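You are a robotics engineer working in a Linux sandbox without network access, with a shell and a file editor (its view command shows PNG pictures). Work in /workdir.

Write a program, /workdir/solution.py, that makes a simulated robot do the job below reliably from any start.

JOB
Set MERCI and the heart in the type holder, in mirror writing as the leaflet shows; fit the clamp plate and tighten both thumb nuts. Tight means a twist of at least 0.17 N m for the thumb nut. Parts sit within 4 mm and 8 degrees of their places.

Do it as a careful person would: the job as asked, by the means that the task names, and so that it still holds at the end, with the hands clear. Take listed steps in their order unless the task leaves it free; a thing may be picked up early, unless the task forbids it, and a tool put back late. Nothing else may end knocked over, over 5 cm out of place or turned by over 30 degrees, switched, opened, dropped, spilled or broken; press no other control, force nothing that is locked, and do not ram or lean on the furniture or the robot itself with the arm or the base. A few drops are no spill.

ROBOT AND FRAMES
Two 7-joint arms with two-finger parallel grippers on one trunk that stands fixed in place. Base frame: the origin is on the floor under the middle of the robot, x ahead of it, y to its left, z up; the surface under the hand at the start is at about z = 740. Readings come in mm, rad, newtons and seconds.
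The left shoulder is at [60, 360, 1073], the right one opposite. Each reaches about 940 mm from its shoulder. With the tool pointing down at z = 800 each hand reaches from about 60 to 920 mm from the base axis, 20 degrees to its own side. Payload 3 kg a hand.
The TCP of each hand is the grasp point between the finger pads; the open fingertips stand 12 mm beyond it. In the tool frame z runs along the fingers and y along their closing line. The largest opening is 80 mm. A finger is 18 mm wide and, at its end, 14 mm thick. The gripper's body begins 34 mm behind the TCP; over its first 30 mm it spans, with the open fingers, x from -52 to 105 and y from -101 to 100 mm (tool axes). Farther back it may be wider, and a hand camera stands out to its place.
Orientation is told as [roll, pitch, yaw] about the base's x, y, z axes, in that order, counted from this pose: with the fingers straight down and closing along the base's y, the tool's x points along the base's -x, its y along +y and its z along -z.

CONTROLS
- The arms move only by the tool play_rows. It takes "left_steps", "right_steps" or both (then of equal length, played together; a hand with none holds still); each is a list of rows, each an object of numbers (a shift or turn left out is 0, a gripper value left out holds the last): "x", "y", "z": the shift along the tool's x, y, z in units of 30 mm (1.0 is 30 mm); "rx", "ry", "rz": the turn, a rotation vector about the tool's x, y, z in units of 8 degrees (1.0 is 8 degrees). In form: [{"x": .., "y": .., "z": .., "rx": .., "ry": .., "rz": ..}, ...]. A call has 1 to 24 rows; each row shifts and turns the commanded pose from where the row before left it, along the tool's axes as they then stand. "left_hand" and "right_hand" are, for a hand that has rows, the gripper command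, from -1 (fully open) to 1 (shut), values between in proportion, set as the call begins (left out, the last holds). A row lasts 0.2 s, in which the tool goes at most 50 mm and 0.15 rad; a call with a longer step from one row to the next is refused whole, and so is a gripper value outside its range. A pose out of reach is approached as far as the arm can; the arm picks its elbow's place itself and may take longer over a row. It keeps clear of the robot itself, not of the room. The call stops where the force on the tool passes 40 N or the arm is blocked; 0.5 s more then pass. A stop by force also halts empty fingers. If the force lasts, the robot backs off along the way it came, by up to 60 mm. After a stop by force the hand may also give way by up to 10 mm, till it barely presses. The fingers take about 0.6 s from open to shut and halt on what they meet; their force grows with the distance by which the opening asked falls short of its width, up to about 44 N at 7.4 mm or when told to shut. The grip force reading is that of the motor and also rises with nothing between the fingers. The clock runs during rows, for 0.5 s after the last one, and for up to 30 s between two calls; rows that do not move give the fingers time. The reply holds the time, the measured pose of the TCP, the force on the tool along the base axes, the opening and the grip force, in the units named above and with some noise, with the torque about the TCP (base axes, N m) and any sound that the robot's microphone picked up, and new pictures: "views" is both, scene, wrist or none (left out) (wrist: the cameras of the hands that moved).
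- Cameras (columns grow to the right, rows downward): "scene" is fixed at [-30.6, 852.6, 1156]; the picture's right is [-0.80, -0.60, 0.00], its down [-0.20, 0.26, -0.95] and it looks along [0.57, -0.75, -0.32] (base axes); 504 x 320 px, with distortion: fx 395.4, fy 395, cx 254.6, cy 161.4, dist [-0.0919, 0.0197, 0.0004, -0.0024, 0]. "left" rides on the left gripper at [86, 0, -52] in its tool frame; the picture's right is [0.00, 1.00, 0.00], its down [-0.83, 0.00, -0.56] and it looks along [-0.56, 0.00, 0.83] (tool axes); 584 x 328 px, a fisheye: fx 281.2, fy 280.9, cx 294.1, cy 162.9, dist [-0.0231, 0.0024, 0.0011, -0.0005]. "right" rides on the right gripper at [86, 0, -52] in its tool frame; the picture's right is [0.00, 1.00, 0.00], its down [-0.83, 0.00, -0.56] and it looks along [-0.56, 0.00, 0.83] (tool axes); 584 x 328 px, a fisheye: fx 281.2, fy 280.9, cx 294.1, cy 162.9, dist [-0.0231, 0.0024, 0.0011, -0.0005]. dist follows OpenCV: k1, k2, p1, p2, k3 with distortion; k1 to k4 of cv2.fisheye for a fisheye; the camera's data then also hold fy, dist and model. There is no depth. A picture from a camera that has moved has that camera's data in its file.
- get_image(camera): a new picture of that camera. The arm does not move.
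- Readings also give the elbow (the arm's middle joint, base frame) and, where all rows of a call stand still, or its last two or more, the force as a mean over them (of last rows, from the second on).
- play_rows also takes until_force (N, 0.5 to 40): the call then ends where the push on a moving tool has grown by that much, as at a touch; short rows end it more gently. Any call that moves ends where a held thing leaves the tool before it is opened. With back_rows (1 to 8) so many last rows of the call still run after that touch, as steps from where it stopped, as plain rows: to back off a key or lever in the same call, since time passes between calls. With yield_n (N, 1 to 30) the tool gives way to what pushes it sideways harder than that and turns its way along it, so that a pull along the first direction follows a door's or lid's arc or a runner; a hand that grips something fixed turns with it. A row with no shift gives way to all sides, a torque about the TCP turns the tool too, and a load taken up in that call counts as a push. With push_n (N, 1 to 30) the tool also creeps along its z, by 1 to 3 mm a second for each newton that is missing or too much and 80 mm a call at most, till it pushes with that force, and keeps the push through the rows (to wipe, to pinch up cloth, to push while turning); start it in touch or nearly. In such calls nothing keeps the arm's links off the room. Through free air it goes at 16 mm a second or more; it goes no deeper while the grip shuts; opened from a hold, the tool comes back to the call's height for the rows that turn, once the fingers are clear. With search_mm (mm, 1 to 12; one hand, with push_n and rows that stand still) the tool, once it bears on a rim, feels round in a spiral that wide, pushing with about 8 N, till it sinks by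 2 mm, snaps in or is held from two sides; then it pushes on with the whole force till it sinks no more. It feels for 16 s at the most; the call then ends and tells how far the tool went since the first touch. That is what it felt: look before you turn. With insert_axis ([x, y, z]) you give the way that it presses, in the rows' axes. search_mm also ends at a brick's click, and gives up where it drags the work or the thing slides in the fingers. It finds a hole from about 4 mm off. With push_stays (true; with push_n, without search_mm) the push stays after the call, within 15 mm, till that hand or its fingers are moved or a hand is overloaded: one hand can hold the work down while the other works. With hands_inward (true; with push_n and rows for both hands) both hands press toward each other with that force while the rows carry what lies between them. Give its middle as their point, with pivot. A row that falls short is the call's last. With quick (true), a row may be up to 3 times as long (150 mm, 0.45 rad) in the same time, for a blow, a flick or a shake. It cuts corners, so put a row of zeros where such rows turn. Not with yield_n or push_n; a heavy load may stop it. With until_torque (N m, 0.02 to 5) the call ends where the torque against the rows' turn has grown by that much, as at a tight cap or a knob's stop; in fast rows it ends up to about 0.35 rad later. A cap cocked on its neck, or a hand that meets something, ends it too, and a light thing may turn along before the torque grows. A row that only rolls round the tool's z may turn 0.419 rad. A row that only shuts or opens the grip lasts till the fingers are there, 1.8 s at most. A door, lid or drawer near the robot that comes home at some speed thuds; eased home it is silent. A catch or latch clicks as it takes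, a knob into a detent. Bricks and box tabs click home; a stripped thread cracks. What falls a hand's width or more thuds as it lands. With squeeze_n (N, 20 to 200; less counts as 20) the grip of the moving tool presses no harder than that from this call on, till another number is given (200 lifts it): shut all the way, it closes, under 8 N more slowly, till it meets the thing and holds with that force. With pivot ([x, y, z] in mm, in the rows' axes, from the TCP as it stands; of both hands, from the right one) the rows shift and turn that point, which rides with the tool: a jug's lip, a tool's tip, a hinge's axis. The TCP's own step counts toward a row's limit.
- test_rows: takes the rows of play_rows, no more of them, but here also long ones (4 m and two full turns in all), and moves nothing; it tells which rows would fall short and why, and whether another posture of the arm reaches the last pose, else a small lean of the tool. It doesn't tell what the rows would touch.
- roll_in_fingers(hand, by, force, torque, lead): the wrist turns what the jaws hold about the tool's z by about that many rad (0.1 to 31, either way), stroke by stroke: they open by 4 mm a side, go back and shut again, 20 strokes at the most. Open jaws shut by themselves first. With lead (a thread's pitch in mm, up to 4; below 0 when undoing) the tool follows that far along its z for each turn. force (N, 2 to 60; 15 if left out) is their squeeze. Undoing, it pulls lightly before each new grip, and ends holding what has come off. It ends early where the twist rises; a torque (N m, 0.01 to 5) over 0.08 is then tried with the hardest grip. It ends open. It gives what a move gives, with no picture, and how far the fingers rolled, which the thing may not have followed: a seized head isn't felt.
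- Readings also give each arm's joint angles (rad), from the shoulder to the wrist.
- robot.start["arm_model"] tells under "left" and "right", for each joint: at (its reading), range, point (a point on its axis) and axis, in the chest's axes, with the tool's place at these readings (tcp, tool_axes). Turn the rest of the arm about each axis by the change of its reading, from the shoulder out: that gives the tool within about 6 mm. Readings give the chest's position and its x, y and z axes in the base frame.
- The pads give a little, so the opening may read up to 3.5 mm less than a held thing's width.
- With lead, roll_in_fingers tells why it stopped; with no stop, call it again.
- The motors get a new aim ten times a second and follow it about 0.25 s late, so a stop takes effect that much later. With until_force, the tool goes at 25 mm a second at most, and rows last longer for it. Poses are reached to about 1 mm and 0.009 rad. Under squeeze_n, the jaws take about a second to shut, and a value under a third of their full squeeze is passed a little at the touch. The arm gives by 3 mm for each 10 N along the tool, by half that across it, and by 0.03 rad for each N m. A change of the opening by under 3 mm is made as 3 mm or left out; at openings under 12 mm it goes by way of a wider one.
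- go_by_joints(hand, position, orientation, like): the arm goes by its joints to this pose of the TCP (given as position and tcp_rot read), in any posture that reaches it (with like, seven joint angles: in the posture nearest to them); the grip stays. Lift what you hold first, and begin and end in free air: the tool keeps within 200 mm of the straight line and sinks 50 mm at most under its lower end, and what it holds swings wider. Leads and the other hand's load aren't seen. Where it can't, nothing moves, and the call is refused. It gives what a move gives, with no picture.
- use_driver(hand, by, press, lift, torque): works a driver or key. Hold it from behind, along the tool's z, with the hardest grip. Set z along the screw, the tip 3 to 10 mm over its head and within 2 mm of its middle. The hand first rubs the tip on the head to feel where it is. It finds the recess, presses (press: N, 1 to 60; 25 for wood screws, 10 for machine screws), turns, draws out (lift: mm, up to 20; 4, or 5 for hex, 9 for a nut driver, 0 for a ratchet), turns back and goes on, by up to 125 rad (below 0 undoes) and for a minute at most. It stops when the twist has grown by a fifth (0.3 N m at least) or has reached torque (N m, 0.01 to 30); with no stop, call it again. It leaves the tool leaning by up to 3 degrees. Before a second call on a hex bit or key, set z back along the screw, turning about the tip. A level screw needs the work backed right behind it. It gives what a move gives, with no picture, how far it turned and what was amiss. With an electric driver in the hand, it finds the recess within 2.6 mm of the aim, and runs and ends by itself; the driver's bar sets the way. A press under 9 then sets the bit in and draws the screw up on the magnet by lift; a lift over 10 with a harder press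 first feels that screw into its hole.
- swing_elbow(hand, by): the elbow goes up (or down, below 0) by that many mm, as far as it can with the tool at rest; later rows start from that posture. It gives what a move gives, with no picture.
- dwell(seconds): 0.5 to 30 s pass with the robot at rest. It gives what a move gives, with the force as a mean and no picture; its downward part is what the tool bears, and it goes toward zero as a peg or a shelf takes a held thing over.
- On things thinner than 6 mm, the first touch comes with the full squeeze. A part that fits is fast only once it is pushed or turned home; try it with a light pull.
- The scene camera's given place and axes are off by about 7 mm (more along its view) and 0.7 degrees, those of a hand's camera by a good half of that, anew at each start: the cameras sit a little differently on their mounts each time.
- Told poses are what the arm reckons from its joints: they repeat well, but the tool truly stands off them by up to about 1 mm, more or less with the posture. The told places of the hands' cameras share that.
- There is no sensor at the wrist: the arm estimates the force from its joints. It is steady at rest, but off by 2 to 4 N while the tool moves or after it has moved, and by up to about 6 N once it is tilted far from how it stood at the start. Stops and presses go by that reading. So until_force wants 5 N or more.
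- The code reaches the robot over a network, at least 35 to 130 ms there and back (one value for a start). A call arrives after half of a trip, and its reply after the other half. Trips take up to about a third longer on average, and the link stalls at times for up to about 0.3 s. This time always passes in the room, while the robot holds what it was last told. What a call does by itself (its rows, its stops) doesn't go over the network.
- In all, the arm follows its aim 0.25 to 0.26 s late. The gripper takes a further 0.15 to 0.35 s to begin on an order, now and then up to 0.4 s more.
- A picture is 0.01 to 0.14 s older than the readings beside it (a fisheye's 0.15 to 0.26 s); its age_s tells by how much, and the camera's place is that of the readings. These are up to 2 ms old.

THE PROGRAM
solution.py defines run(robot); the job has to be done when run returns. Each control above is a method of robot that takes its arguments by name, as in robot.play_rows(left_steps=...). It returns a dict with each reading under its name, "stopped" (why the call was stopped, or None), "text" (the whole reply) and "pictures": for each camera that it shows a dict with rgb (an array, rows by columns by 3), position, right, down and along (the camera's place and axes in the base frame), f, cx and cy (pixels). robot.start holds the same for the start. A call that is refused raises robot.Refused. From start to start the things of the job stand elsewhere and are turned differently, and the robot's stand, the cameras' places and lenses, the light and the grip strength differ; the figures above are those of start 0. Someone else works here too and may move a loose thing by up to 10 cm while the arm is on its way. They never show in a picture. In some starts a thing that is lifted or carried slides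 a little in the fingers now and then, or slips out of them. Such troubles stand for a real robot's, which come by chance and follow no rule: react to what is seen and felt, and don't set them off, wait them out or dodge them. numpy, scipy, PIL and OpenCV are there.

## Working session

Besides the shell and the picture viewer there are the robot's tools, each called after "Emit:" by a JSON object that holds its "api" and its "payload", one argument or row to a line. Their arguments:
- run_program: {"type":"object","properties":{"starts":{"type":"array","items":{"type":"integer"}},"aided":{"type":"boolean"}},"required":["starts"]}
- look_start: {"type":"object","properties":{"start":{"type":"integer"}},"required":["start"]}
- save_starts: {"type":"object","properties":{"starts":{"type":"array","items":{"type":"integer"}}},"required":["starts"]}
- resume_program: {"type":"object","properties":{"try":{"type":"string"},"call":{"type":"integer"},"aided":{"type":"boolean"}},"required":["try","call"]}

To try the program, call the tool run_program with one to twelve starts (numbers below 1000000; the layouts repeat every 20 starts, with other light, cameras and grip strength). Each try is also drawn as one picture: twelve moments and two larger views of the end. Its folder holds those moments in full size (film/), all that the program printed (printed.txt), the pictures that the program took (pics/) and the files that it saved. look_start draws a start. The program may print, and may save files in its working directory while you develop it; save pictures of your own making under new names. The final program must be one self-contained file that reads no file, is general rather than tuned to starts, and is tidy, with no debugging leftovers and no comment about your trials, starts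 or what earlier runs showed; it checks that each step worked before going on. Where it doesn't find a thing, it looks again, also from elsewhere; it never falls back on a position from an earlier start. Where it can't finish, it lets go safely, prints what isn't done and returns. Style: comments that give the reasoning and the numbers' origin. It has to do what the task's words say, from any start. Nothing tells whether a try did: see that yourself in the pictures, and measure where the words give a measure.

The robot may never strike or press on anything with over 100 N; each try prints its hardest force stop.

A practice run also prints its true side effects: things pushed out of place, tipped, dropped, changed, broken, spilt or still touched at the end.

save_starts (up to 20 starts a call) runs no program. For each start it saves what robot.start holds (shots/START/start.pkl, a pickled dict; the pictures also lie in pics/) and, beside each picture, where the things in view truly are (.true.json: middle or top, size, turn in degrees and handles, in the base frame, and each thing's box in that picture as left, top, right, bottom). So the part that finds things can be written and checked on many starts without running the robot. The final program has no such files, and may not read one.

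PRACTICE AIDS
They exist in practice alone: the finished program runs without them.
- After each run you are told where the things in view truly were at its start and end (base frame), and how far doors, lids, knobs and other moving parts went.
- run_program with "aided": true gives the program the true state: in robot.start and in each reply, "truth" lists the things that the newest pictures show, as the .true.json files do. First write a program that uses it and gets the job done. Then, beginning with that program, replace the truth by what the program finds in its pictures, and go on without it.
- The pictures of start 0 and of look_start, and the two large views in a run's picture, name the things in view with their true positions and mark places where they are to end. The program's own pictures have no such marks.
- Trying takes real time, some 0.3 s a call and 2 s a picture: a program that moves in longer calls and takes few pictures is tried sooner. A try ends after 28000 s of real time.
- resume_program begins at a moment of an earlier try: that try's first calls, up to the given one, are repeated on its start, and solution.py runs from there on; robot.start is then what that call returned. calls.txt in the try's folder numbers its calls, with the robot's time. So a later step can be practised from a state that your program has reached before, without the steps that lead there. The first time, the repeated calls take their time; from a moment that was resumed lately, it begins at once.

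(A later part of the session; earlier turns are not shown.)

```bash
cd /workdir && cat src/70_job.py
```

```text
# ----------------------------------------------------------------------------- the job

# Waypoints and openings of the left hand, above and in front of the leaflets; the right one mirrors them.
SURVEY = (((410, 400, 1060, 0, 22, 0), 80), ((490, 400, 1070, 0, 0, 0), 20),
          ((490, 130, 1070, 0, 0, 0), 50), ((410, 130, 1060, 0, 22, 0), 30))
SURVEY_SHIFTS = ((0, 0), (-40, 60), (20, -60))
# The stamps stop the open fingers at 42 degrees either way from square to the row.
SWING = 31.0
# Twists in N m. The wrist's estimate is about 0.05 unsure, so the first lies that much above the 0.17 that is
# asked. At about the second the pads slip, which spares the thread.
TIGHT, FIRM = 0.22, 0.34


class Job:
    def __init__(self, robot):
        self.arms = [Arm(robot, "left"), Arm(robot, "right")]
        self.active = None          # the arm that is not parked
        self.bench = None
        self.surveys, self.misses, self.stale = 0, 0, True
        self.carrying = None        # the plan of the part in the hand
        self.failed = []            # the arms and waypoints of picks that went wrong
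        self.efforts = {arm: partial(self.effort, arm) for arm in self.arms}
        self.tight = set()
        self.begun = False          # whether anything has been picked up
        self.homes = {}             # where the spare stamps stood before that

    # -- getting about

    def obstacles(self):
        return self.bench.obstacles() if self.bench else []

    def engage(self, arm):
        """Let one arm work, or none; the other waits at the side."""
        if self.active not in (None, arm):
            self.active.park(self.obstacles())
        self.active = arm

    def effort(self, arm, way):
        """What speaks against an arm's going to a waypoint; a failure there counts against all like it, too."""
        failures = [np.abs(way - failed) for other, failed in self.failed if other is arm]
        repeats = sum(int(off[:3].max() < 60) + int(off.max() < 20) for off in failures)
        return 2 * arm.strain(way) + 0.4 * (arm is not self.active) + abs(way[3] - arm.aim[3]) / 500 + 0.7 * repeats

    def venture(self, arm, path):
        """Follow a path and take a picture. If that fails, the path's end is avoided from then on."""
        self.failed.append((arm, path[-1]))
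        view = arm.follow(path, look=True)
        self.failed.pop()
        return view

    def look_at(self, target, distance, earlier=(), toward=None):
        """A picture of a place: from a given side, else 40 degrees off the earlier ones, else from above."""
        def unfit(side):
            if toward is None and earlier:
                return 15 * sum(max(0, side @ unit(view.origin - target) - 0.77) for view in earlier)
            return 8 * (1 - side @ (UP if toward is None else toward))

        options, yaws, pitches = [], range(-180, 180, 30), (30, 15, 0, -15)
        for arm, yaw, pitch, farther in itertools.product(self.arms, yaws, pitches, (0, 40, 90)):
            pose = arm.viewpoint(target, distance + farther, yaw, pitch)
            options += [(unfit(-(pose @ arm.eye.mount)[:3, 2]) + farther / 60 + 2 * self.effort(arm, way), arm, way)
                        for way in arm.ways_for(pose)]
        obstacles, refusals = self.obstacles(), 0
        for _, arm, way in sorted(options, key=lambda option: option[0]):
            points = arm.points
            if lifted(way, points)[2] == way[2] and arm.clearance([way], obstacles, points) > 0:
                self.engage(arm)
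                path = arm.path_to(way, obstacles)
                if path:
                    return self.venture(arm, path)
                refusals += 1
                if refusals == 12:
                    break
        raise OutOfSight("no hand can get a close look at a thing")

    def close_views(self, target, distance):
        """Two pictures of a place from different sides, or none if it can't be seen."""
        with suppress(OutOfSight):
            view = self.look_at(target, distance + 15)
            return [view, self.look_at(target, distance, [view])]

    # -- finding things

    def survey(self):
        """Eight pictures from high up, from other places each time. The first ones also calibrate the cameras."""
        shift = np.r_[SURVEY_SHIFTS[self.surveys % len(SURVEY_SHIFTS)], 0, 0, 0, 0]
        self.surveys += 1
        self.engage(None)
        views = []
        for arm in self.arms:
            self.engage(arm)
            for way, opening in SURVEY:
                arm.spread(opening)
                views.append(arm.go(arm.mirrored(way + shift), self.obstacles(), look=True))
            arm.calibrated = arm.calibrated or calibrate(arm.eye, views[-len(SURVEY):]) > 0.85
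            if not arm.calibrated:
                raise Trouble(f"the {arm.side} camera does not show the finger pads clearly")
        return views

    def take_stock(self):
        views = self.survey()
        self.bench = self.bench or Bench(views)
        self.bench.views = views
        keep("survey", None, views, None)
        self.find_holder()
        # A thing whose kind is in doubt, or turns up too often, is looked at anew.
        self.bench.loose = [part for part in self.bench.loose
                            if part.hidden or part.named and len(self.having(part.kind)) <= 1 + (part.kind == "nut")]
        self.bench.find_spots()
        if not self.having("plate"):
            self.find_plate()
        self.check_known()
        self.examine_spots()
        self.stale = False

    def having(self, kind):
        return [part for part in self.bench.known if part.kind == kind and (part.named or part not in self.bench.loose)]

    def locate_holder(self, views, hidden=()):
        """Correct the holder's pose, which a push of 4 N shifts."""
        bench = self.bench
        pose, share = bench.fit_holder(views, "plate" in bench.fitted, hidden)
        log("holder", share, step_between(bench.holder, pose) * K)
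        keep("holder", None, views, pose)
        if share < 0.4:
            raise Trouble("the holder is not where it was")
        bench.move_holder(pose)

    def find_holder(self):
        bench, before = self.bench, self.bench.holder
        for score, pose in bench.holder_places():
            bench.move_holder(pose)
            views = self.close_views(apply(pose, (0, 0, RIM)), 175)
            if not views:
                continue
            # Whatever is in it, the outer edges are there. Only the short ones show a shift along the slot.
            fits = [bench.fit_holder(views, plated, [ROW.at(pose)], shift)
                    for plated in (False, True) for shift in (0, -8, 8)]
            pose, share = max(fits, key=lambda fit: fit[1])
            log("find holder", share, score, pose[:3, 3], yaw_of(pose))
            keep("holder", None, views, pose)
            # The holder scores 0.65 or more from afar and 0.5 or more from near; other things reach 0.6 and 0.4.
            clear = share > 0.35 and score + share > 1.1
            # A plate that has fallen onto it hides most of its edges, but hardly moves it.
            if clear or score > 0.8 and before is not None and apart(pose, before) < 15:
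                bench.move_holder(pose if clear else before)
                return self.review(views)
        if before is not None:
            bench.move_holder(before)
        raise Trouble("the holder was not found")

    def review(self, views):
        """See how far the work in the holder has come."""
        bench = self.bench
        bench.fitted = {name: part for name, part in bench.fitted.items() if name in WORD}
        # Under the plate the stamps can't have moved.
        if len(bench.fitted) == len(WORD) and self.in_place("plate", views):
            for name in NUTS:
                self.in_place(name, views)
        else:
            bench.fitted = {}
            for name in SEATS:
                if not self.in_place(name, views):
                    break

    def find_plate(self):
        bench, plate = self.bench, Part("plate", None)
        for pose in bench.plate_places():
            views = plate.likeness < PLAINLY and self.close_views(apply(pose, PLATE.middle), 185)
            if views and (fit := bench.fit_plate(views, pose)):
                log("plate", fit.likeness, pose[:3, 3], fit.centre, tilt_of(fit.pose))
                keep("plate", fit, views, pose, bench.neighbours(pose[:3, 3]))
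                plate = max(plate, fit, key=lambda part: part.likeness)
        if plate.likeness < 0.5:
            raise Trouble("the clamp plate was not found")
        bench.loose.append(plate)
        if tilt_of(plate.pose) < 0.1 and abs(plate.bottom - TABLE - RIB_TOP) < 1:
            bench.ribs = bench.ribs or [RIBS.at(plate.pose)]
        if distance_from(plate.boxes(), ROW.at(bench.holder).surface(5)).min() < 5:
            # It has fallen onto the row, and hides the stamps there.
            bench.fitted = {name: Part(name, bench.holder @ SEATS[name]) for name in WORD}
            self.stage(plate)

    def check_known(self):
        """Look whether things still stand as they did: those that something new may have hit, or after misses all."""
        bench = self.bench
        for part in [part for part in bench.loose if part.kind != "plate"]:
            if self.misses > 1 or any(np.linalg.norm(spot - part.centre) < 60 for spot in bench.spots):
                with suppress(OutOfSight):
                    now = Part(part.kind, part.pose)
                    if not now.refit([self.look_at(part.centre, 150)], bench.neighbours(part.centre, part)) \
                            or apart(now.pose, part.pose) > 3:
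                        bench.loose.remove(part)
                        bench.spots.append(part.centre)
                    log("neighbour", part.kind, part in bench.loose, now.likeness, now.marked, now.edges, now.centre - part.centre)

    def examine_spots(self):
        """Look at the spots on the work place, which reaches about 450 mm from the holder, and farther if need be."""
        bench = self.bench

        def complete():
            unread = sum(part.hidden for part in bench.loose)
            return sum(not self.having(kind) for kind in WORD) <= unread and len(self.having("nut")) >= 2

        def worth_a_look(spot):
            if np.linalg.norm(spot - bench.holder[:3, 3]) < 450 \
                    or any(np.linalg.norm(spot - site) < 30 for site in bench.sites):
                return True
            # A part that was dropped is not among the other things that have lain farther off from the first.
            old = self.begun and self.misses < 3 and chart(bench.first_views, spot[None, None], "yellow")[0, 0] > 0
            return not complete() and not old

        while (spot := next(filter(worth_a_look, bench.spots), None)) is not None:
            self.examine(spot)
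        for part in list(bench.loose) if self.misses else ():
            if not complete() and part.kind != "plate":
                self.examine(part.centre)       # what lies right against it makes no spot of its own
        if not complete():
            self.miss("not all stamps and nuts were found")
        for kind in SPARES:
            for part in self.having(kind):
                if tilt_of(part.pose) < 1 and not self.begun:
                    self.homes[kind] = part.pose

    def miss(self, what):
        """Give up for now; the next search will be more thorough."""
        self.misses += 1
        raise Trouble(what)

    def identify(self, spot):
        """The stamp or nut that is most like what lies at a spot, and whether it fits well enough."""
        views, neighbours = self.close_views(spot, 135), self.bench.neighbours(spot)
        if not views:
            return None, False

        def best_near(place, offset=0):
            part = recognise(views, meeting_point(views, place, neighbours) + offset, neighbours)
            return part, part.settle(self.bench.levels(part.centre), neighbours)

        part, found = best_near(spot)
        plain = found and part.named and tilt_of(part.pose) < 1
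        # A thing that leans or fits badly gets two more looks, one that lies gets them at both its ends.
        if not plain and part.likeness > 0.5 and part.centre[2] > TABLE and (part.edges > 0.35 or self.misses):
            axis = part.pose[:3, 2]
            with suppress(OutOfSight):
                for toward in (axis, -axis) if abs(axis[2]) < 0.7 else (None, None):
                    views.append(self.look_at(part.centre, 135, views, toward))
            part, found = best_near(part.centre)
            # Two things that lie close together make one blot, whose middle is that of neither.
            for offset in circle(12, 0)[1::3] if self.misses else ():
                if not found:
                    part, found = best_near(spot, offset)
        log("examine", spot, part.kind, found, part.likeness, part.marked, part.edges, part.centre, yaw_of(part.pose), tilt_of(part.pose))
        keep("examine", part, views, frame(spot), neighbours)
        return part, found

    def examine(self, spot):
        bench = self.bench
        part, found = self.identify(spot)
        if found:
            bench.loose.append(part)
            bench.sites.append(part.centre)
            bench.spots = [other for other in bench.spots if distance_from(part.boxes(), other) > 6]
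        else:
            bench.spots = [other for other in bench.spots if other is not spot]
            if part is None or part.likeness > 0.3:
                bench.clutter.append(spot)

    def in_place(self, name, views):
        """Whether the views show a part at its seat in the holder. If so, it counts as fitted from now on."""
        bench = self.bench
        bench.fitted.pop(name, None)
        seat = bench.holder @ SEATS[name]
        part = Part(name.split()[0], seat, views)
        if name in WORD:
            # In the row only the faces show clearly.
            patches = [Patch(view, part.centre, ()) for view in views]
            score = partial(marking_match, enough=0.2)
            fits = [climb(score, name, seat @ frame((x, 0, 0)), patches, (0.8, 0.4, 0.2), SLIDING)
                    for x in (0, -2, -6, -9)]
            part.marked, _, part.pose = best_of(fits, 1)[0]
            # Right beside the bright steel a letter matches less well, down to 0.6; in a single view it is known.
            clear = part.named or len(views) == 1 and part.marked > 0.45
        else:
            heights = (0,) if name == "plate" else np.arange(0, NUT_STARTED - NUT_HOME + 1, 2)
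            leeway = ON_LEVEL if name == "plate" else np.array([0.3, 0.3, 2, 1e-3, 1e-3, 1e-3])
            part.pose, share = max((align([part.shape], seat @ frame((0, 0, z)), views, leeway, (3, 2), bench.parts())
                                    for z in heights), key=lambda fit: fit[1])
            part.likeness = share
            top = apply(part.pose, circle(7.5, NUT_HEIGHT))
< truncated lines 293-398 >
...ind]]
        # Let go at a slant, a thing rocks upright; the narrowest stamp would fall over at 20 degrees, a nut at 65.
        slant = 35 if kind == "nut" else 10
        slants = [frame(**{axis: angle}) for angle in (slant, -slant) for axis in ("pitch", "roll")]
        if kind == "plate":
            slants = [frame(roll=angle) for angle in BAR_ROLLS[1:]]
        upright = [poses(turn) for turn in [frame()] + slants]
        yield from upright
        # A stamp lies on its side and a nut on its rim; that also rocks back from up to 24 degrees.
        sideways = [frame(pitch=90) @ frame(yaw=spin) for spin in range(0, 360, 90)]
        for turn in {"plate": [], "nut": [frame(pitch=angle) for angle in (90, 100)]}.get(kind, sideways):
            if best_plan(bench, part, poses(turn), self.efforts, cramped=cramped):
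                # A stamp can't be stood up from behind: its face has to point roughly at the robot or sideways.
                yield [pose for pose in poses(turn)[:60] if pose[0, 2] < 0.6
                       and any(best_plan(bench, Part(kind, pose), goals, self.efforts) for goals in upright)]
        if cramped:
            yield poses(rested(kind, part.pose))        # at least it comes into the open

    def stage(self, part):
        """Move a part that can't go straight into the holder to a free place."""
        for cramped, goals in ((cramped, goals) for cramped in (False, True) for goals in self.stagings(part, cramped)):
            plan, view = self.plan(part, goals, cramped=cramped)
            if plan:
                break
        else:
            self.bench.loose.remove(part)
            self.miss(f"no hand can take the {part.kind}")
        self.pick_up(plan, view)
        arm = plan.arm
        self.check_hold(arm.go(lifted(plan.place, arm.points, 2), self.obstacles(), look=True))
        place = waypoint(plan.goal @ plan.grip, plan.place[3])
        arm.move([raised(place, 12)], 10.0)
        if arm.press(raised(place, -1.5)) > 5:
            raise Trouble(f"something is in the way where the {part.kind} was to go")
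        self.release()
        arm.rise()
        self.failed.pop()
        if part.kind == "plate":
            raise Trouble("the plate had to be moved")
        self.bench.spots.insert(0, Part(part.kind, plan.goal).centre)
        self.examine_spots()

    def fetch(self, kind, seats):
        """Pick a part up in a grip that suits one of its seats in the holder, and tell which seat."""
        bench = self.bench
        for part in list(bench.loose):
            if part.kind != kind and HEAD.at(bench.holder).distance(part.centre) < 16 and part.bottom > BOARD + 3:
                self.stage(part)        # it has fallen into the holder or onto it
        for _ in range(5):
            parts = sorted((part for part in self.having(kind) if part in bench.loose), key=lambda part: -part.marked)
            for part in parts:
                plan, view = self.plan(part, [bench.holder @ seat for seat in seats], fine=True)
                if plan:
                    self.pick_up(plan, view)
                    return inverse(bench.holder) @ plan.goal
            if not parts and kind in WIDTHS:
                parts = sorted((part for part in bench.loose if part.hidden),
                               key=lambda part: abs(WIDTHS[part.kind] - WIDTHS[kind]))
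            if not parts:
                self.miss(f"the {kind} was not found")
            self.stage(parts[0])
        raise Trouble(f"the {kind} could not be brought into a good grip")

    def insert(self, seat, entries):
        """Bring the part in the hand down into a seat in the holder.

        Its way leads through narrow places; each is given by its height over the seat and by how far along
        the slot the part is best off the seat there. Where it sticks, the robot presses a little
        harder, and only then feels for the way in, since that can drag the holder along.
        """
        plan, bench = self.carrying, self.bench
        arm = plan.arm

        def way(height, along=0.0):
            return waypoint(bench.holder @ frame((along, 0, height)) @ seat @ plan.grip, plan.place[3])

        # The plate or a nut would hide an end of the holder, so with them the camera looks from beside the row.
        above = lifted(way(0, entries[0][1]), arm.points, 8)
        asides = {"plate": (-50, 50, 0), "nut": (-30, 30, 0)}.get(plan.part.kind, (0,))
        goals = [above + np.r_[bench.holder[:3, 1] * aside, 0, 0, 0] for aside in asides]
        path = next(filter(None, (arm.path_to(goal, self.obstacles(), [above]) for goal in goals)), None)
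        if path is None:
            raise Trouble(f"the {arm.side} arm has no free way")
        view = arm.follow(path, look=True)
        self.check_hold(view)
        self.locate_holder([view], plan.part.boxes(1.0))
        over = way(entries[0][0] + 4, entries[0][1])
        arm.move([np.r_[over[:2], arm.aim[2], over[3:]], over], 10.0)
        for (height, along), (deeper, _) in zip(entries, entries[1:] + [(-3.5, 0)]):
            arm.move([np.r_[way(0, along)[:2], arm.aim[2], way(0)[3:]]])
            for force, feeling in ((6, False), (10, False), (6, True)):
                if feeling:
                    arm.play([{}] * 3, push_n=9, search_mm=3)
                    log("search", arm.reply["stopped"], arm.reply["text"].split("\n")[-3:-2])
                    arm.aim = arm.where
                arm.press(np.r_[arm.aim[:2], way(deeper + 2)[2], arm.aim[3:]], 1.5, force)
                short = arm.where[2] - way(max(0, deeper + 2))[2]
                log("press", plan.part.kind, force, height, short, (inverse(bench.holder @ seat) @ arm.pose @ inverse(plan.grip))[:3, 3], arm.reading("ft_force"))
                if short < 2:
                    break
            else:
                raise Trouble(f"the {plan.part.kind} did not go in")

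    def leave(self, name):
        """Let go of the part in its seat, and see that it is there."""
        plan, bench = self.carrying, self.bench
        arm, part = plan.arm, plan.part
        # Feeling its way in, the part may have dragged the holder along.
        dragged = np.r_[(arm.pose @ inverse(plan.grip) - bench.holder @ SEATS[name])[:2, 3], 0]
        self.release()
        view = arm.rise(25, look=True)
        bench.move_holder(frame(dragged) @ bench.holder)
        if name == "plate":
            bench.fitted[name] = part
        self.locate_holder([view], [] if name == "plate" else part.shape.at(bench.holder @ SEATS[name], 1.0))
        if not self.in_place(name, [view]):
            raise Trouble(f"the {part.kind} does not sit right")
        self.failed.pop()

    # -- the steps

    def set_stamp(self, name):
        """Each stamp goes in 6 mm off the one before and is slid up to it; the last one takes the gap that is left."""
        last = name == WORD[-1]
        entry = frame((0 if last else -6, 0, 0)) @ SEATS[name]
        self.fetch(name, [entry])
        self.insert(entry, [(LETTER_TOP, -2.5 * last), (RIM - SLOT_FLOOR, 0)])
        arm = self.carrying.arm
        if not last:
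            reached = (inverse(self.bench.holder @ SEATS[name]) @ arm.pose @ inverse(self.carrying.grip))[0, 3]
            arm.move([raised(arm.where, 0.5)])
            # A millimetre too far only shifts the holder, and makes sure that the row is closed.
            arm.press(arm.aim + np.r_[self.bench.holder[:3, 0] * (1.2 - reached), 0, 0, 0], 1.0)
        self.leave(name)

    def fit_plate(self, name):
        """The window passes over the letters, which are packed toward +x, before the holes meet the studs."""
        seat = self.fetch(name, [SEATS[name] @ frame(yaw=yaw) for yaw in (0, 180)])
        self.insert(seat, [(SLOT_FLOOR + LETTER_TOP - RIM, 0.7), (STUD_TIP - RIM, 0)])
        self.leave(name)

    def start_nut(self, name):
        seat = self.fetch("nut", [SEATS[name] @ frame((0, 0, NUT_STARTED - NUT_HOME), flip + yaw)
                                  for yaw in (0, 20, -20) for flip in (0, 180)])
        self.insert(seat, [(STUD_TIP - NUT_STARTED, 0)])
        self.leave(name)
        self.tight.discard(name)
        nut = self.bench.fitted[name]
        if nut.bottom < TABLE + NUT_HOME + 2.5:
            # It has slid right over the thread, so it is upside down after all.
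            nut.pose = nut.pose @ NUT_FLIP
            self.bench.loose.append(self.bench.fitted.pop(name))
            self.stage(nut)

    def straddle(self, name):
        """Bring open fingers down round a nut on its stud, square to the row. Returns the arm and that waypoint."""
        bench = self.bench
        points = hand_points(2 * NUT_RADIUS + PLAY)

        def pose(flip):
            return bench.holder @ SEATS[name] @ frame((0, 0, FINGERTIP + 2.5), flip) @ FINGERS_DOWN

        options = [(sum(self.effort(arm, turned(way, by)) for by in (-SWING, SWING)), arm, flip, way)
                   for arm in self.arms for flip in (0, 180) for way in arm.ways_for(pose(flip))]
        for cost, arm, flip, way in sorted(options, key=lambda option: option[0]):
            sweep = [turned(way, by) for by in np.linspace(-SWING, SWING, 5)]
            if cost == np.inf or arm.clearance(sweep, bench.obstacles(bench.fitted[name], 0.0), points) < 0:
                continue
            self.engage(arm)
            arm.spread(2 * NUT_RADIUS + PLAY)
            path = arm.path_to(raised(way, 35), self.obstacles(), sweep)
            if path:
                self.nut_height(name, self.venture(arm, path))
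                way = waypoint(pose(flip), way[3])
                arm.move([raised(way, 30)])
                if arm.press(way, 3.0, 8.0) > 2:
                    self.failed.append((arm, turned(way, SWING)))
                    raise Trouble("the fingers met something on their way to a nut")
                return arm, way
        raise Trouble("no hand can turn a nut there")

    def nut_height(self, name, view):
        """See that a nut is on its stud, and tell how far above the plate."""
        self.locate_holder([view])
        if not self.in_place(name, [view]):
            raise Trouble("a nut is not on its stud")
        return self.bench.fitted[name].bottom - TABLE - NUT_HOME

    def stroke(self, arm, way, torque):
        """Turn a straddled nut clockwise as far as the row of stamps allows, and tell whether a torque was reached."""
        arm.move([turned(way, SWING)])
        stopped = arm.call("roll_in_fingers", hand=arm.side, by=np.radians(2 * SWING),
                           force=30, torque=torque, lead=PITCH)
        log("roll", torque, bool(stopped), arm.where - way, nut_yaw(arm, way, stopped or torque == FIRM))
        arm.aim, arm.opening = arm.where, None
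        arm.spread(2 * NUT_RADIUS + PLAY)
        if stopped and "torque asked for" not in stopped:
            raise Trouble(f"turning a nut ended early ({stopped})")
        return bool(stopped)

    def tighten(self, name):
        """Turn a nut, stroke by stroke, till it is down on the plate and withstands the torque."""
        # The 6 mm of thread take about 38 strokes.
        for _ in range(4):
            arm, way = self.straddle(name)
            tight = any(self.stroke(arm, way, TIGHT) for _ in range(15))
            if tight:
                # A single reading may be a peak. Harder strokes give a margin, and two last ones are the test.
                for _ in range(5):
                    self.stroke(arm, way, FIRM)
                tight = all(self.stroke(arm, way, TIGHT) for _ in range(2))
            arm.move([way])
            height = self.nut_height(name, arm.move([raised(way, 35)], 15.0, look=True))
            if tight and height < 2.5:
                self.tight.add(name)
                return
        raise Trouble("a nut did not become tight")

    # -- the whole

    def let_go(self):
        """After trouble: put what the hand still holds back where it came from, and clear the table."""
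        arm, plan = self.active, self.carrying
        if plan and arm.gap > 5:
            with suppress(Stalled):
                arm.rise(10)
            arm.go(lifted(plan.pick, arm.points, 2), self.obstacles())
            arm.press(raised(plan.pick, -1), 2.0)
        if plan:
            self.release()
        elif arm and arm.opening == 0:
            arm.spread(arm.gap + PLAY, squeeze_n=200)
        if arm:
            with suppress(Stalled):
                arm.rise(10)

    def strays(self):
        """The spare stamps that a falling part has knocked over or aside; one that hides its face may be among them."""
        unread = [part for part in self.bench.loose if part.hidden] if self.homes else []
        return [part for kind, home in self.homes.items() for part in self.having(kind) or unread
                if apart(part.pose, home) > 30 or turn_between(part.pose, home) > 20]

    def remaining(self):
        """The steps that are still to do, in their order: (what, method, the part or its name)."""
        fitted = self.bench.fitted if self.bench else {}
        steps = [(f"set the stamp {name}", self.set_stamp, name) for name in WORD]
        steps += [("fit the clamp plate", self.fit_plate, "plate")]
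        steps += [(f"put thumb {name} on its stud", self.start_nut, name) for name in NUTS]
        steps = [step for step in steps if step[2] not in fitted]
        steps += [(f"tighten thumb {name}", self.tighten, name)
                  for name in NUTS if name not in self.tight or name not in fitted]
        return steps + [("put a spare stamp back", self.stage, part) for part in self.strays()]

    def work(self):
        # The hands start somewhere over the table: first up, above the leaflets, then aside.
        for arm in self.arms:
            arm.move([np.r_[arm.aim[:2], PARKED[2], arm.aim[3:]]])
            arm.park([])
        attempts = Counter()
        while self.remaining():
            what, step, name = self.remaining()[0]
            if attempts[what] == 10:
                return
            try:
                if self.stale:
                    self.let_go()
                    self.take_stock()
                    continue
                log("STEP", what)
                step(name)
            except FAULTS as trouble:
                print(f"Trying to {what}: {trouble}.")
                self.stale = True
            attempts[what] += 1

    def finish(self):
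        """Leave the hands empty and at the sides."""
        for _ in range(3):
            try:
                self.let_go()
                return self.engage(None)
            except FAULTS as trouble:
                print(f"Clearing the hands: {trouble}.")


def run(robot):
    job = Job(robot)
    try:
        job.work()
    except FAULTS as trouble:
        print(f"Giving up: {trouble}.")
    job.finish()
    left = [step[0] for step in job.remaining()]
    print("Not done: " + "; ".join(left) + "." if left else "Done: the type is set and clamped.")
```

```bash
cd /workdir && sed -n 288,402p src/70_job.py
```

```text
            leeway = ON_LEVEL if name == "plate" else np.array([0.3, 0.3, 2, 1e-3, 1e-3, 1e-3])
            part.pose, share = max((align([part.shape], seat @ frame((0, 0, z)), views, leeway, (3, 2), bench.parts())
                                    for z in heights), key=lambda fit: fit[1])
            part.likeness = share
            top = apply(part.pose, circle(7.5, NUT_HEIGHT))
            clear = share > 0.5 if name == "plate" else share > 0.4 and chart(views, top[None], "yellow").mean() > 0.4
        off = step_between(seat, part.pose)
        log("in place", name, part.likeness, part.marked, off * K)
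        keep("place", part, views, seat)
        if clear and np.hypot(*off[:2]) < 3.5 and abs(off[5]) < 0.1:
            bench.fitted[name] = part
        elif name in WORD and part.named and abs(off[1]) < 2 and abs(off[5]) < 0.1:
            # It has dropped into the slot short of its seat, and is to be taken from there.
            bench.loose = [other for other in bench.loose if other.kind != name] + [part]
        return name in bench.fitted

    # -- moving things

    def plan(self, part, goals, **manner):
        """A plan that the robot agrees to, with the arm brought over the part, and the view from there."""
        for _ in range(8):
            plan = best_plan(self.bench, part, goals, self.efforts, **manner)
            if plan is None:
                break
            arm, points = plan.arm, hand_points(plan.opening)
            log("plan", part.kind, manner, arm.side, plan.pick, plan.place, plan.grip[:3, 3])
            self.engage(arm)
            arm.spread(plan.opening)
            start, end = approach(plan.pick, points), approach(plan.place, points)
            across = next(arm.route(start, end, self.obstacles(), points), None)
            path = across and arm.path_to(start, self.obstacles(), [plan.pick, start] + across + [plan.place])
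            if path:
                return plan, self.venture(arm, path)
            self.failed += 2 * [(arm, plan.pick)]
        return None, None

    def pick_up(self, plan, view):
        """Take a part after a last look at it, since it may have been moved meanwhile."""
        arm, part, bench = plan.arm, plan.part, self.bench
        bench.loose.remove(part)
        part.pose = plan.pose
        # A flat view tells distance badly, so then the earlier ones help.
        views = [view] + (part.views if plan.pick[4] < -10 else [])
        free = (1, 1, 0, 0, 0, 0) if part.kind == "nut" else SLIDING
        found = part.refit(views, bench.neighbours(part.centre), free)
        log("last look", part.kind, found, part.likeness, part.marked, part.edges, step_between(plan.pose, part.pose) * K)
        keep("last", part, views, plan.pose)
        if not found or apart(part.pose, plan.pose) > 4:
            raise Trouble(f"the {part.kind} is not where it was")
        self.failed.append((arm, plan.pick))
        plan.pick = waypoint(part.pose @ plan.grip, plan.pick[3])
        arm.move([approach(plan.pick, arm.points)])
        # The wandering force estimate alone can end a press, so it takes two stops to tell of a touch.
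        if all(arm.press(plan.pick, 3.0, 8.0) > 2.5 for _ in range(2)):
            log("bump", arm.where - plan.pick, arm.reading("ft_force"))
            bench.bumps.append(np.r_[plan.pick[:2], apply(arm.pose, arm.points)[:, 2].min()])
            raise Trouble(f"the fingers met something on their way to the {part.kind}")
        arm.spread(0, squeeze_n=200)
        log("grip", arm.gap, plan.width, arm.where - plan.pick)
        if part.hidden and plan.width == WIDTHS[part.kind]:
            # The fingers tell its width better than its outline did; the pads give by half a millimetre.
            part.kind = min(WIDTHS, key=lambda kind: abs(WIDTHS[kind] - 0.5 - arm.gap))
            plan.width = WIDTHS[part.kind]
        if abs(arm.gap - plan.width) > 2.5:
            arm.spread(plan.opening)
            raise Trouble(f"the fingers did not get the {part.kind}")
        # The pads centre and square the part; along them it stays where it was.
        off = (inverse(plan.grip) @ inverse(part.pose) @ arm.pose)[:3, 3]
        plan.grip = plan.grip @ frame(off * (1, 0, 1))
        arm.load = part.shape.at(inverse(plan.grip))
        self.carrying, self.begun, bench.bumps = plan, True, []
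        arm.move([approach(plan.pick, arm.points)], 15.0)
        self.check_hold(arm.rise(2, look=True))

    def check_hold(self, view):
        """Measure how the part sits in the fingers."""
        plan = self.carrying
        arm, part = plan.arm, plan.part
        # Brass mirrors what is near, so edges tell more than colours.
        shape = part.shape.moved(inverse(plan.grip))
        if part.kind == "plate":
            # It is long enough to show its depth, and how far an end hangs down, in one view.
            leeways = [np.r_[1.5, 0.3, 1.5, 1e-3 + 0.05 * np.abs(plan.grip[1, :2]), 0.02]] * 3
        else:
            # A small part is a little off along the pads, or has slid down them: one view can't tell both at once.
            leeways = [np.array([x, 0.3, z, 1e-3, 1e-3, 1e-3]) for x, z in ((1.5, 0.1), (0.2, 1.5), (0.2, 1.5))]
        fits = [align([shape], arm.pose @ frame((0, 0, z)), [view], leeway) for z, leeway in zip((0, 2, 4), leeways)]
        pose, share = max(fits, key=lambda fit: fit[1] + 0.15 * (fit is fits[0]))
        part.pose = pose @ inverse(plan.grip)
        log("hold", part.kind, share, step_between(arm.pose, pose) * K, arm.gap)
        keep("hold", part, [view], arm.pose @ inverse(plan.grip))
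        if share < 0.4 or abs(arm.gap - plan.width) > 2.5 or np.linalg.norm(step_between(arm.pose, pose)[:3]) > 4.5:
            raise Trouble(f"the {part.kind} has slid in the fingers")
        plan.grip = inverse(part.pose) @ arm.pose
        arm.load = part.shape.at(inverse(plan.grip))

    def release(self):
        plan, self.carrying = self.carrying, None
        plan.arm.load = []
        plan.arm.spread(plan.opening)

    def stagings(self, part, cramped):
        """Lists of poses on the free table for a part: upright, else lying where it can be stood up next."""
        bench, kind = self.bench, part.kind
        places = bench.free_places(part)

        def poses(turn):
            return [frame(place, yaw) @ resting(kind, turn) for place in places for yaw in range(0, 360, 30)]

        if part.named and kind in self.homes:
            yield [self.homes[kind]]
        # Let go at a slant, a thing rocks upright; the narrowest stamp would fall over at 20 degrees, a nut at 65.
        slant = 35 if kind == "nut" else 10
        slants = [frame(**{axis: angle}) for angle in (slant, -slant) for axis in ("pitch", "roll")]
        if kind == "plate":
```

```bash
cd /workdir && cat src/50_bench.py
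```

```text
# ----------------------------------------------------------------------------- the table

BOARD = TABLE + 6                                       # the top of the type board and of the plate's rest

# From the +x end of the slot, every letter's top toward the handle: that is the leaflet's mirror writing.
WORD = ("M", "E", "R", "C", "I", "heart")
SPARES = [kind for kind in WIDTHS if kind not in WORD]
NUTS = ("nut 1", "nut 2")
# A nut slides 4 mm over the stud's tip and then runs down a thread of 1 mm pitch to the plate.
NUT_STARTED, NUT_HOME, PITCH = STUD_TIP - 4, RIM + PLATE_THICKNESS, 1.0
# More of the plate's edges than this show only where it truly is.
PLAINLY = 0.75


def seats():
    """Where each part is to end in the holder. The letters stand close; the heart has the 3.5 mm that are left over."""
    places, end = {}, SLOT_LENGTH / 2
    for name in WORD[:-1]:
        places[name] = (end - WIDTHS[name] / 2, 0, SLOT_FLOOR)
        end -= WIDTHS[name]
    places[WORD[-1]] = ((end - SLOT_LENGTH / 2) / 2, 0, SLOT_FLOOR)
    places["plate"] = (0, 0, RIM)
    places.update(zip(NUTS, [(x, 0, NUT_HOME) for x in (STUD_X, -STUD_X)]))
    return {name: frame(place) for name, place in places.items()}


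SEATS = seats()


def doubtful(views, points):
    """How many points may lie inside something: they show in the views, but never against the table or over a board."""
    seen, free = np.zeros((2, len(points)), bool)
    for view in views if len(points) else ():
        here, pixels = view.sees(points), view.project(points)
        seen |= here
        table, wood = (sample(view.looks[material], pixels) for material in ("table", "wood"))
        free |= here & (table + wood * (points[:, 2] > BOARD + 0.5) > 0.5)
    return int(np.sum(seen & ~free))


class Bench:
    """What is known of the table and of the things on it."""

    def __init__(self, views):
        self.first_views = views
        self.views = views          # the latest survey
        self.holder = None
        self.ribs = []
        self.fitted = {}            # the parts in the holder, by the names of their seats
        self.loose = []             # the other parts that have been recognised
        self.spots = []             # places with something of brass that has not been looked at closely
        self.clutter = []           # and those where it was neither a stamp nor a nut
        self.sites = []             # and all those where it was one
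        self.bumps = []             # where and how high the fingertips met something on their way down
        points = grid((120, 600), (-500, 500), TABLE)
        self.front = points[0, np.argmax(np.median(chart(views, points, "table"), 0) > 0), 0]
        # The table is 700 mm deep. A wall stands behind it, and reels 60 mm high along its last 130 mm.
        self.fixtures = [Box((self.front + depth, 1500), (-1500, 1500), (0, top))
                         for depth, top in ((-10, TABLE), (555, TABLE + 70), (680, 2000))]
        self.leaflets = []
        for score, pose in match(views, grid((self.front + 250, self.front + 560), (-1150, 1150), TABLE),
                                 LEAFLET_PATTERN, np.arange(-130, -49, 2.5)):
            if score > 0.5 and all(apart(pose, other) > 400 for other in self.leaflets):
                self.leaflets.append(align([LEAFLET], pose, views, ON_LEVEL)[0])

    def furniture(self, leaflet_margin=14.0):
        """The table first, then what stands on it for good. A leaflet's place is known to about 3 mm."""
        return self.fixtures + [box for pose in self.leaflets for box in LEAFLET.at(pose, leaflet_margin)]

    def area(self, z):
        return grid((self.front - 20, self.front + 600), (-800, 800), z)

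    @property
    def known(self):
        return [*self.fitted.values(), *self.loose]

    def move_holder(self, pose):
        for part in self.fitted.values():
            part.pose = pose @ inverse(self.holder) @ part.pose
        self.holder = pose

    def parts(self, but=None, grown=0.0):
        return [box for part in self.known if part is not but for box in part.boxes(grown)]

    def levels(self, place):
        """The heights that a stamp or nut may rest on at a place."""
        on_holder = HEAD.at(self.holder).distance(np.r_[place[:2], TABLE + 1]) < 0
        return TABLE + np.array([SLOT_FLOOR, RIM, NUT_HOME]) if on_holder else np.array([TABLE, BOARD])

    def neighbours(self, place, but=None):
        """The boxes of known things that can show right beside a place."""
        boxes = self.parts(but, 0.8) + [box.at(self.holder, 1.0) for box in HANDLE] + [HEAD.at(self.holder)]
        return [box for box in boxes if box.distance(place) < 80]

    def obstacles(self, but=None, margin=2.0, leaflet_margin=14.0):
        boxes = self.furniture(leaflet_margin)
        if self.holder is None:
            return boxes
        boxes += [Box((-16, 16), (-16, 16), (0, 36), frame((*spot[:2], TABLE))) for spot in self.spots + self.clutter]
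        return boxes + self.ribs + HOLDER.at(self.holder, margin) + self.parts(but, margin) + [
            # The work places to either side hold things up to 140 mm high, 730 mm or more from the holder.
            Box((0, 1500), y + self.holder[1, 3], (0, TABLE + 160)) for y in np.array([(-2000, -680), (680, 2000)])]

    def fit_holder(self, views, plated, hidden, shift=0):
        """The holder's pose in close views, and the share of its edges that show there."""
        hidden = self.parts(self.fitted.get("plate")) + list(hidden)
        # The plate's edges run right beside the holder's, so both are fitted together.
        plate = PLATE.moved(SEATS["plate"])
        shapes, start = [HOLDER] + plated * [plate], self.holder @ frame((shift, 0, 0))
        # A wide search finds a holder that was pushed aside, but it can be led astray by the edges of a shadow.
        wide = align(shapes, start, views, ON_LEVEL, (12, 8, 5, 3, 2), hidden)
        narrow = align(shapes, start, views, ON_LEVEL, (4, 3, 2), hidden)
        pose, share = wide if wide[1] > narrow[1] + 0.02 else narrow
        if plated:
            # The plate has some play across the row.
            across = ON_LEVEL * (0.003, 1, 1, 1, 1, 1)
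            pose, _ = align([HOLDER], pose, views, across, (3, 2), hidden + plate.at(pose, 0.8))
        return pose, share

    def holder_places(self):
        """Where the holder may be: (score, pose), the likeliest first. It is before the robot, and moves little."""
        points = grid((self.front, self.front + 560), (-420, 420), TABLE + 16)
        places = [(score + 0.2 * (self.holder is not None and apart(pose, self.holder) < 130), pose)
                  for score, pose in match(self.views, points, HOLDER_PATTERN, range(0, 360, 5))]
        return best_of(places, 3)

    def plate_places(self):
        """Where the plate may be, the likeliest first: on its rest, on the table or on top of the stamps."""
        places = []
        for z in (RIB_TOP, 0, SLOT_FLOOR + LETTER_TOP):
            found = match(self.views, self.area(TABLE + z + PLATE_THICKNESS), PLATE_PATTERN, range(0, 180, 5))
            places += [(score, frame((0, 0, z)) @ pose) for score, pose in found[:2]]
        return [pose for _, pose in best_of(places, 4)]

    def fit_plate(self, views, pose):
        """The plate as it lies in close views of a place, or None. A dropped one may lean or hang on something."""
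        neighbours, fits = self.neighbours(pose[:3, 3]), []
        others = [(frame((0, 0, TABLE + z - pose[2, 3])) @ pose, y, roll)
                  for z, y, roll in itertools.product((10, 24, 38), (0, -10, 10), (0, -40, 40))]
        for start, y, roll in [(pose, 0, 0)] + others:
            plate = Part("plate", start @ frame((0, y, 0), roll=roll), views)
            plate.refit(views, neighbours)
            plate.refit(views, neighbours, ALL)
            sunk = -distance_from(neighbours, apply(plate.pose, PLATE.points)).min()
            if max(sunk, TABLE - plate.bottom) < 4:
                fits.append((plate.likeness, plate))
                if plate.likeness > PLAINLY:
                    break
        for _, plate in best_of(fits, 1):
            flat = Part("plate", rested("plate", plate.pose), views)
            flat.settle((TABLE, BOARD, TABLE + RIB_TOP), neighbours)
            # Its tilt is told to about 2 degrees: it is taken to lean only where that is more or fits clearly better.
            return plate if plate.likeness + 0.04 * tilt_of(plate.pose) > flat.likeness + 0.2 else flat

    def find_spots(self):
        """Forget the parts that the survey no longer shows in their place, and list the other small yellow things."""
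        self.loose = [part for part in self.loose
                      if part.kind == "plate" or chart(self.views, part.centre[None, None], "part")[0, 0] > 0]
        head, known = HEAD.at(self.holder), [box.at(self.holder) for box in HANDLE]
        known += [box for part in self.known if part.kind != "plate" for box in part.boxes()]
        radius = np.linalg.norm(grid((-27, 28), (-27, 28), 0), axis=-1)
        disc, ring = radius < 7, (radius > 20) & (radius < 28)
        kernel = (disc / disc.sum() - ring / ring.sum()).astype(np.float32) / 2
        self.spots, self.clutter = [], []
        # The lower plane cuts whatever lies on the table or on a board, the upper one what lies on the holder.
        for z, reach in ((TABLE + 10, 620), (TABLE + 27, 15)):
            points = self.area(z)
            yellow = chart(self.views, points, "yellow")
            yellow[distance_from(known, points) < 8] = -1
            for at in peaks(cv2.filter2D(yellow, -1, kernel, borderType=cv2.BORDER_REPLICATE), 0.4, 12):
                place = points[at]
                if 0 < head.distance(place) < reach and distance_from(self.furniture(8)[1:], place) > -4 \
                        and all(np.hypot(*(place - spot)[:2]) > 17 for spot in self.spots):
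                    self.spots.append(place)
        self.spots.sort(key=lambda spot: np.linalg.norm(spot - self.holder[:3, 3]))

    def free_places(self, part):
        """Places on the bare table with room for a part and the hand, some way apart, near the holder first."""
        points = self.area(TABLE)
        things = self.obstacles(part, leaflet_margin=60)[1:]
        bare = (chart(self.views, points, "table") > 0.3) & (distance_from(things, points + 10 * UP) > 0)
        room = CELL * cv2.distanceTransform(np.pad(bare, 1).astype(np.uint8), cv2.DIST_L2, 5)[1:-1, 1:-1]
        spare = room - (90 if part.kind == "plate" else 42)
        score = np.minimum(spare, 33) - 0.1 * np.linalg.norm(points - self.holder[:3, 3], axis=-1) - 1000 * (spare < 0)
        places = []
        while len(places) < 10 and score.max() > -500:
            places.append(points[np.unravel_index(np.argmax(score), score.shape)])
            score[np.linalg.norm(points - places[-1], axis=-1) < 70] = -1000
        return places
```

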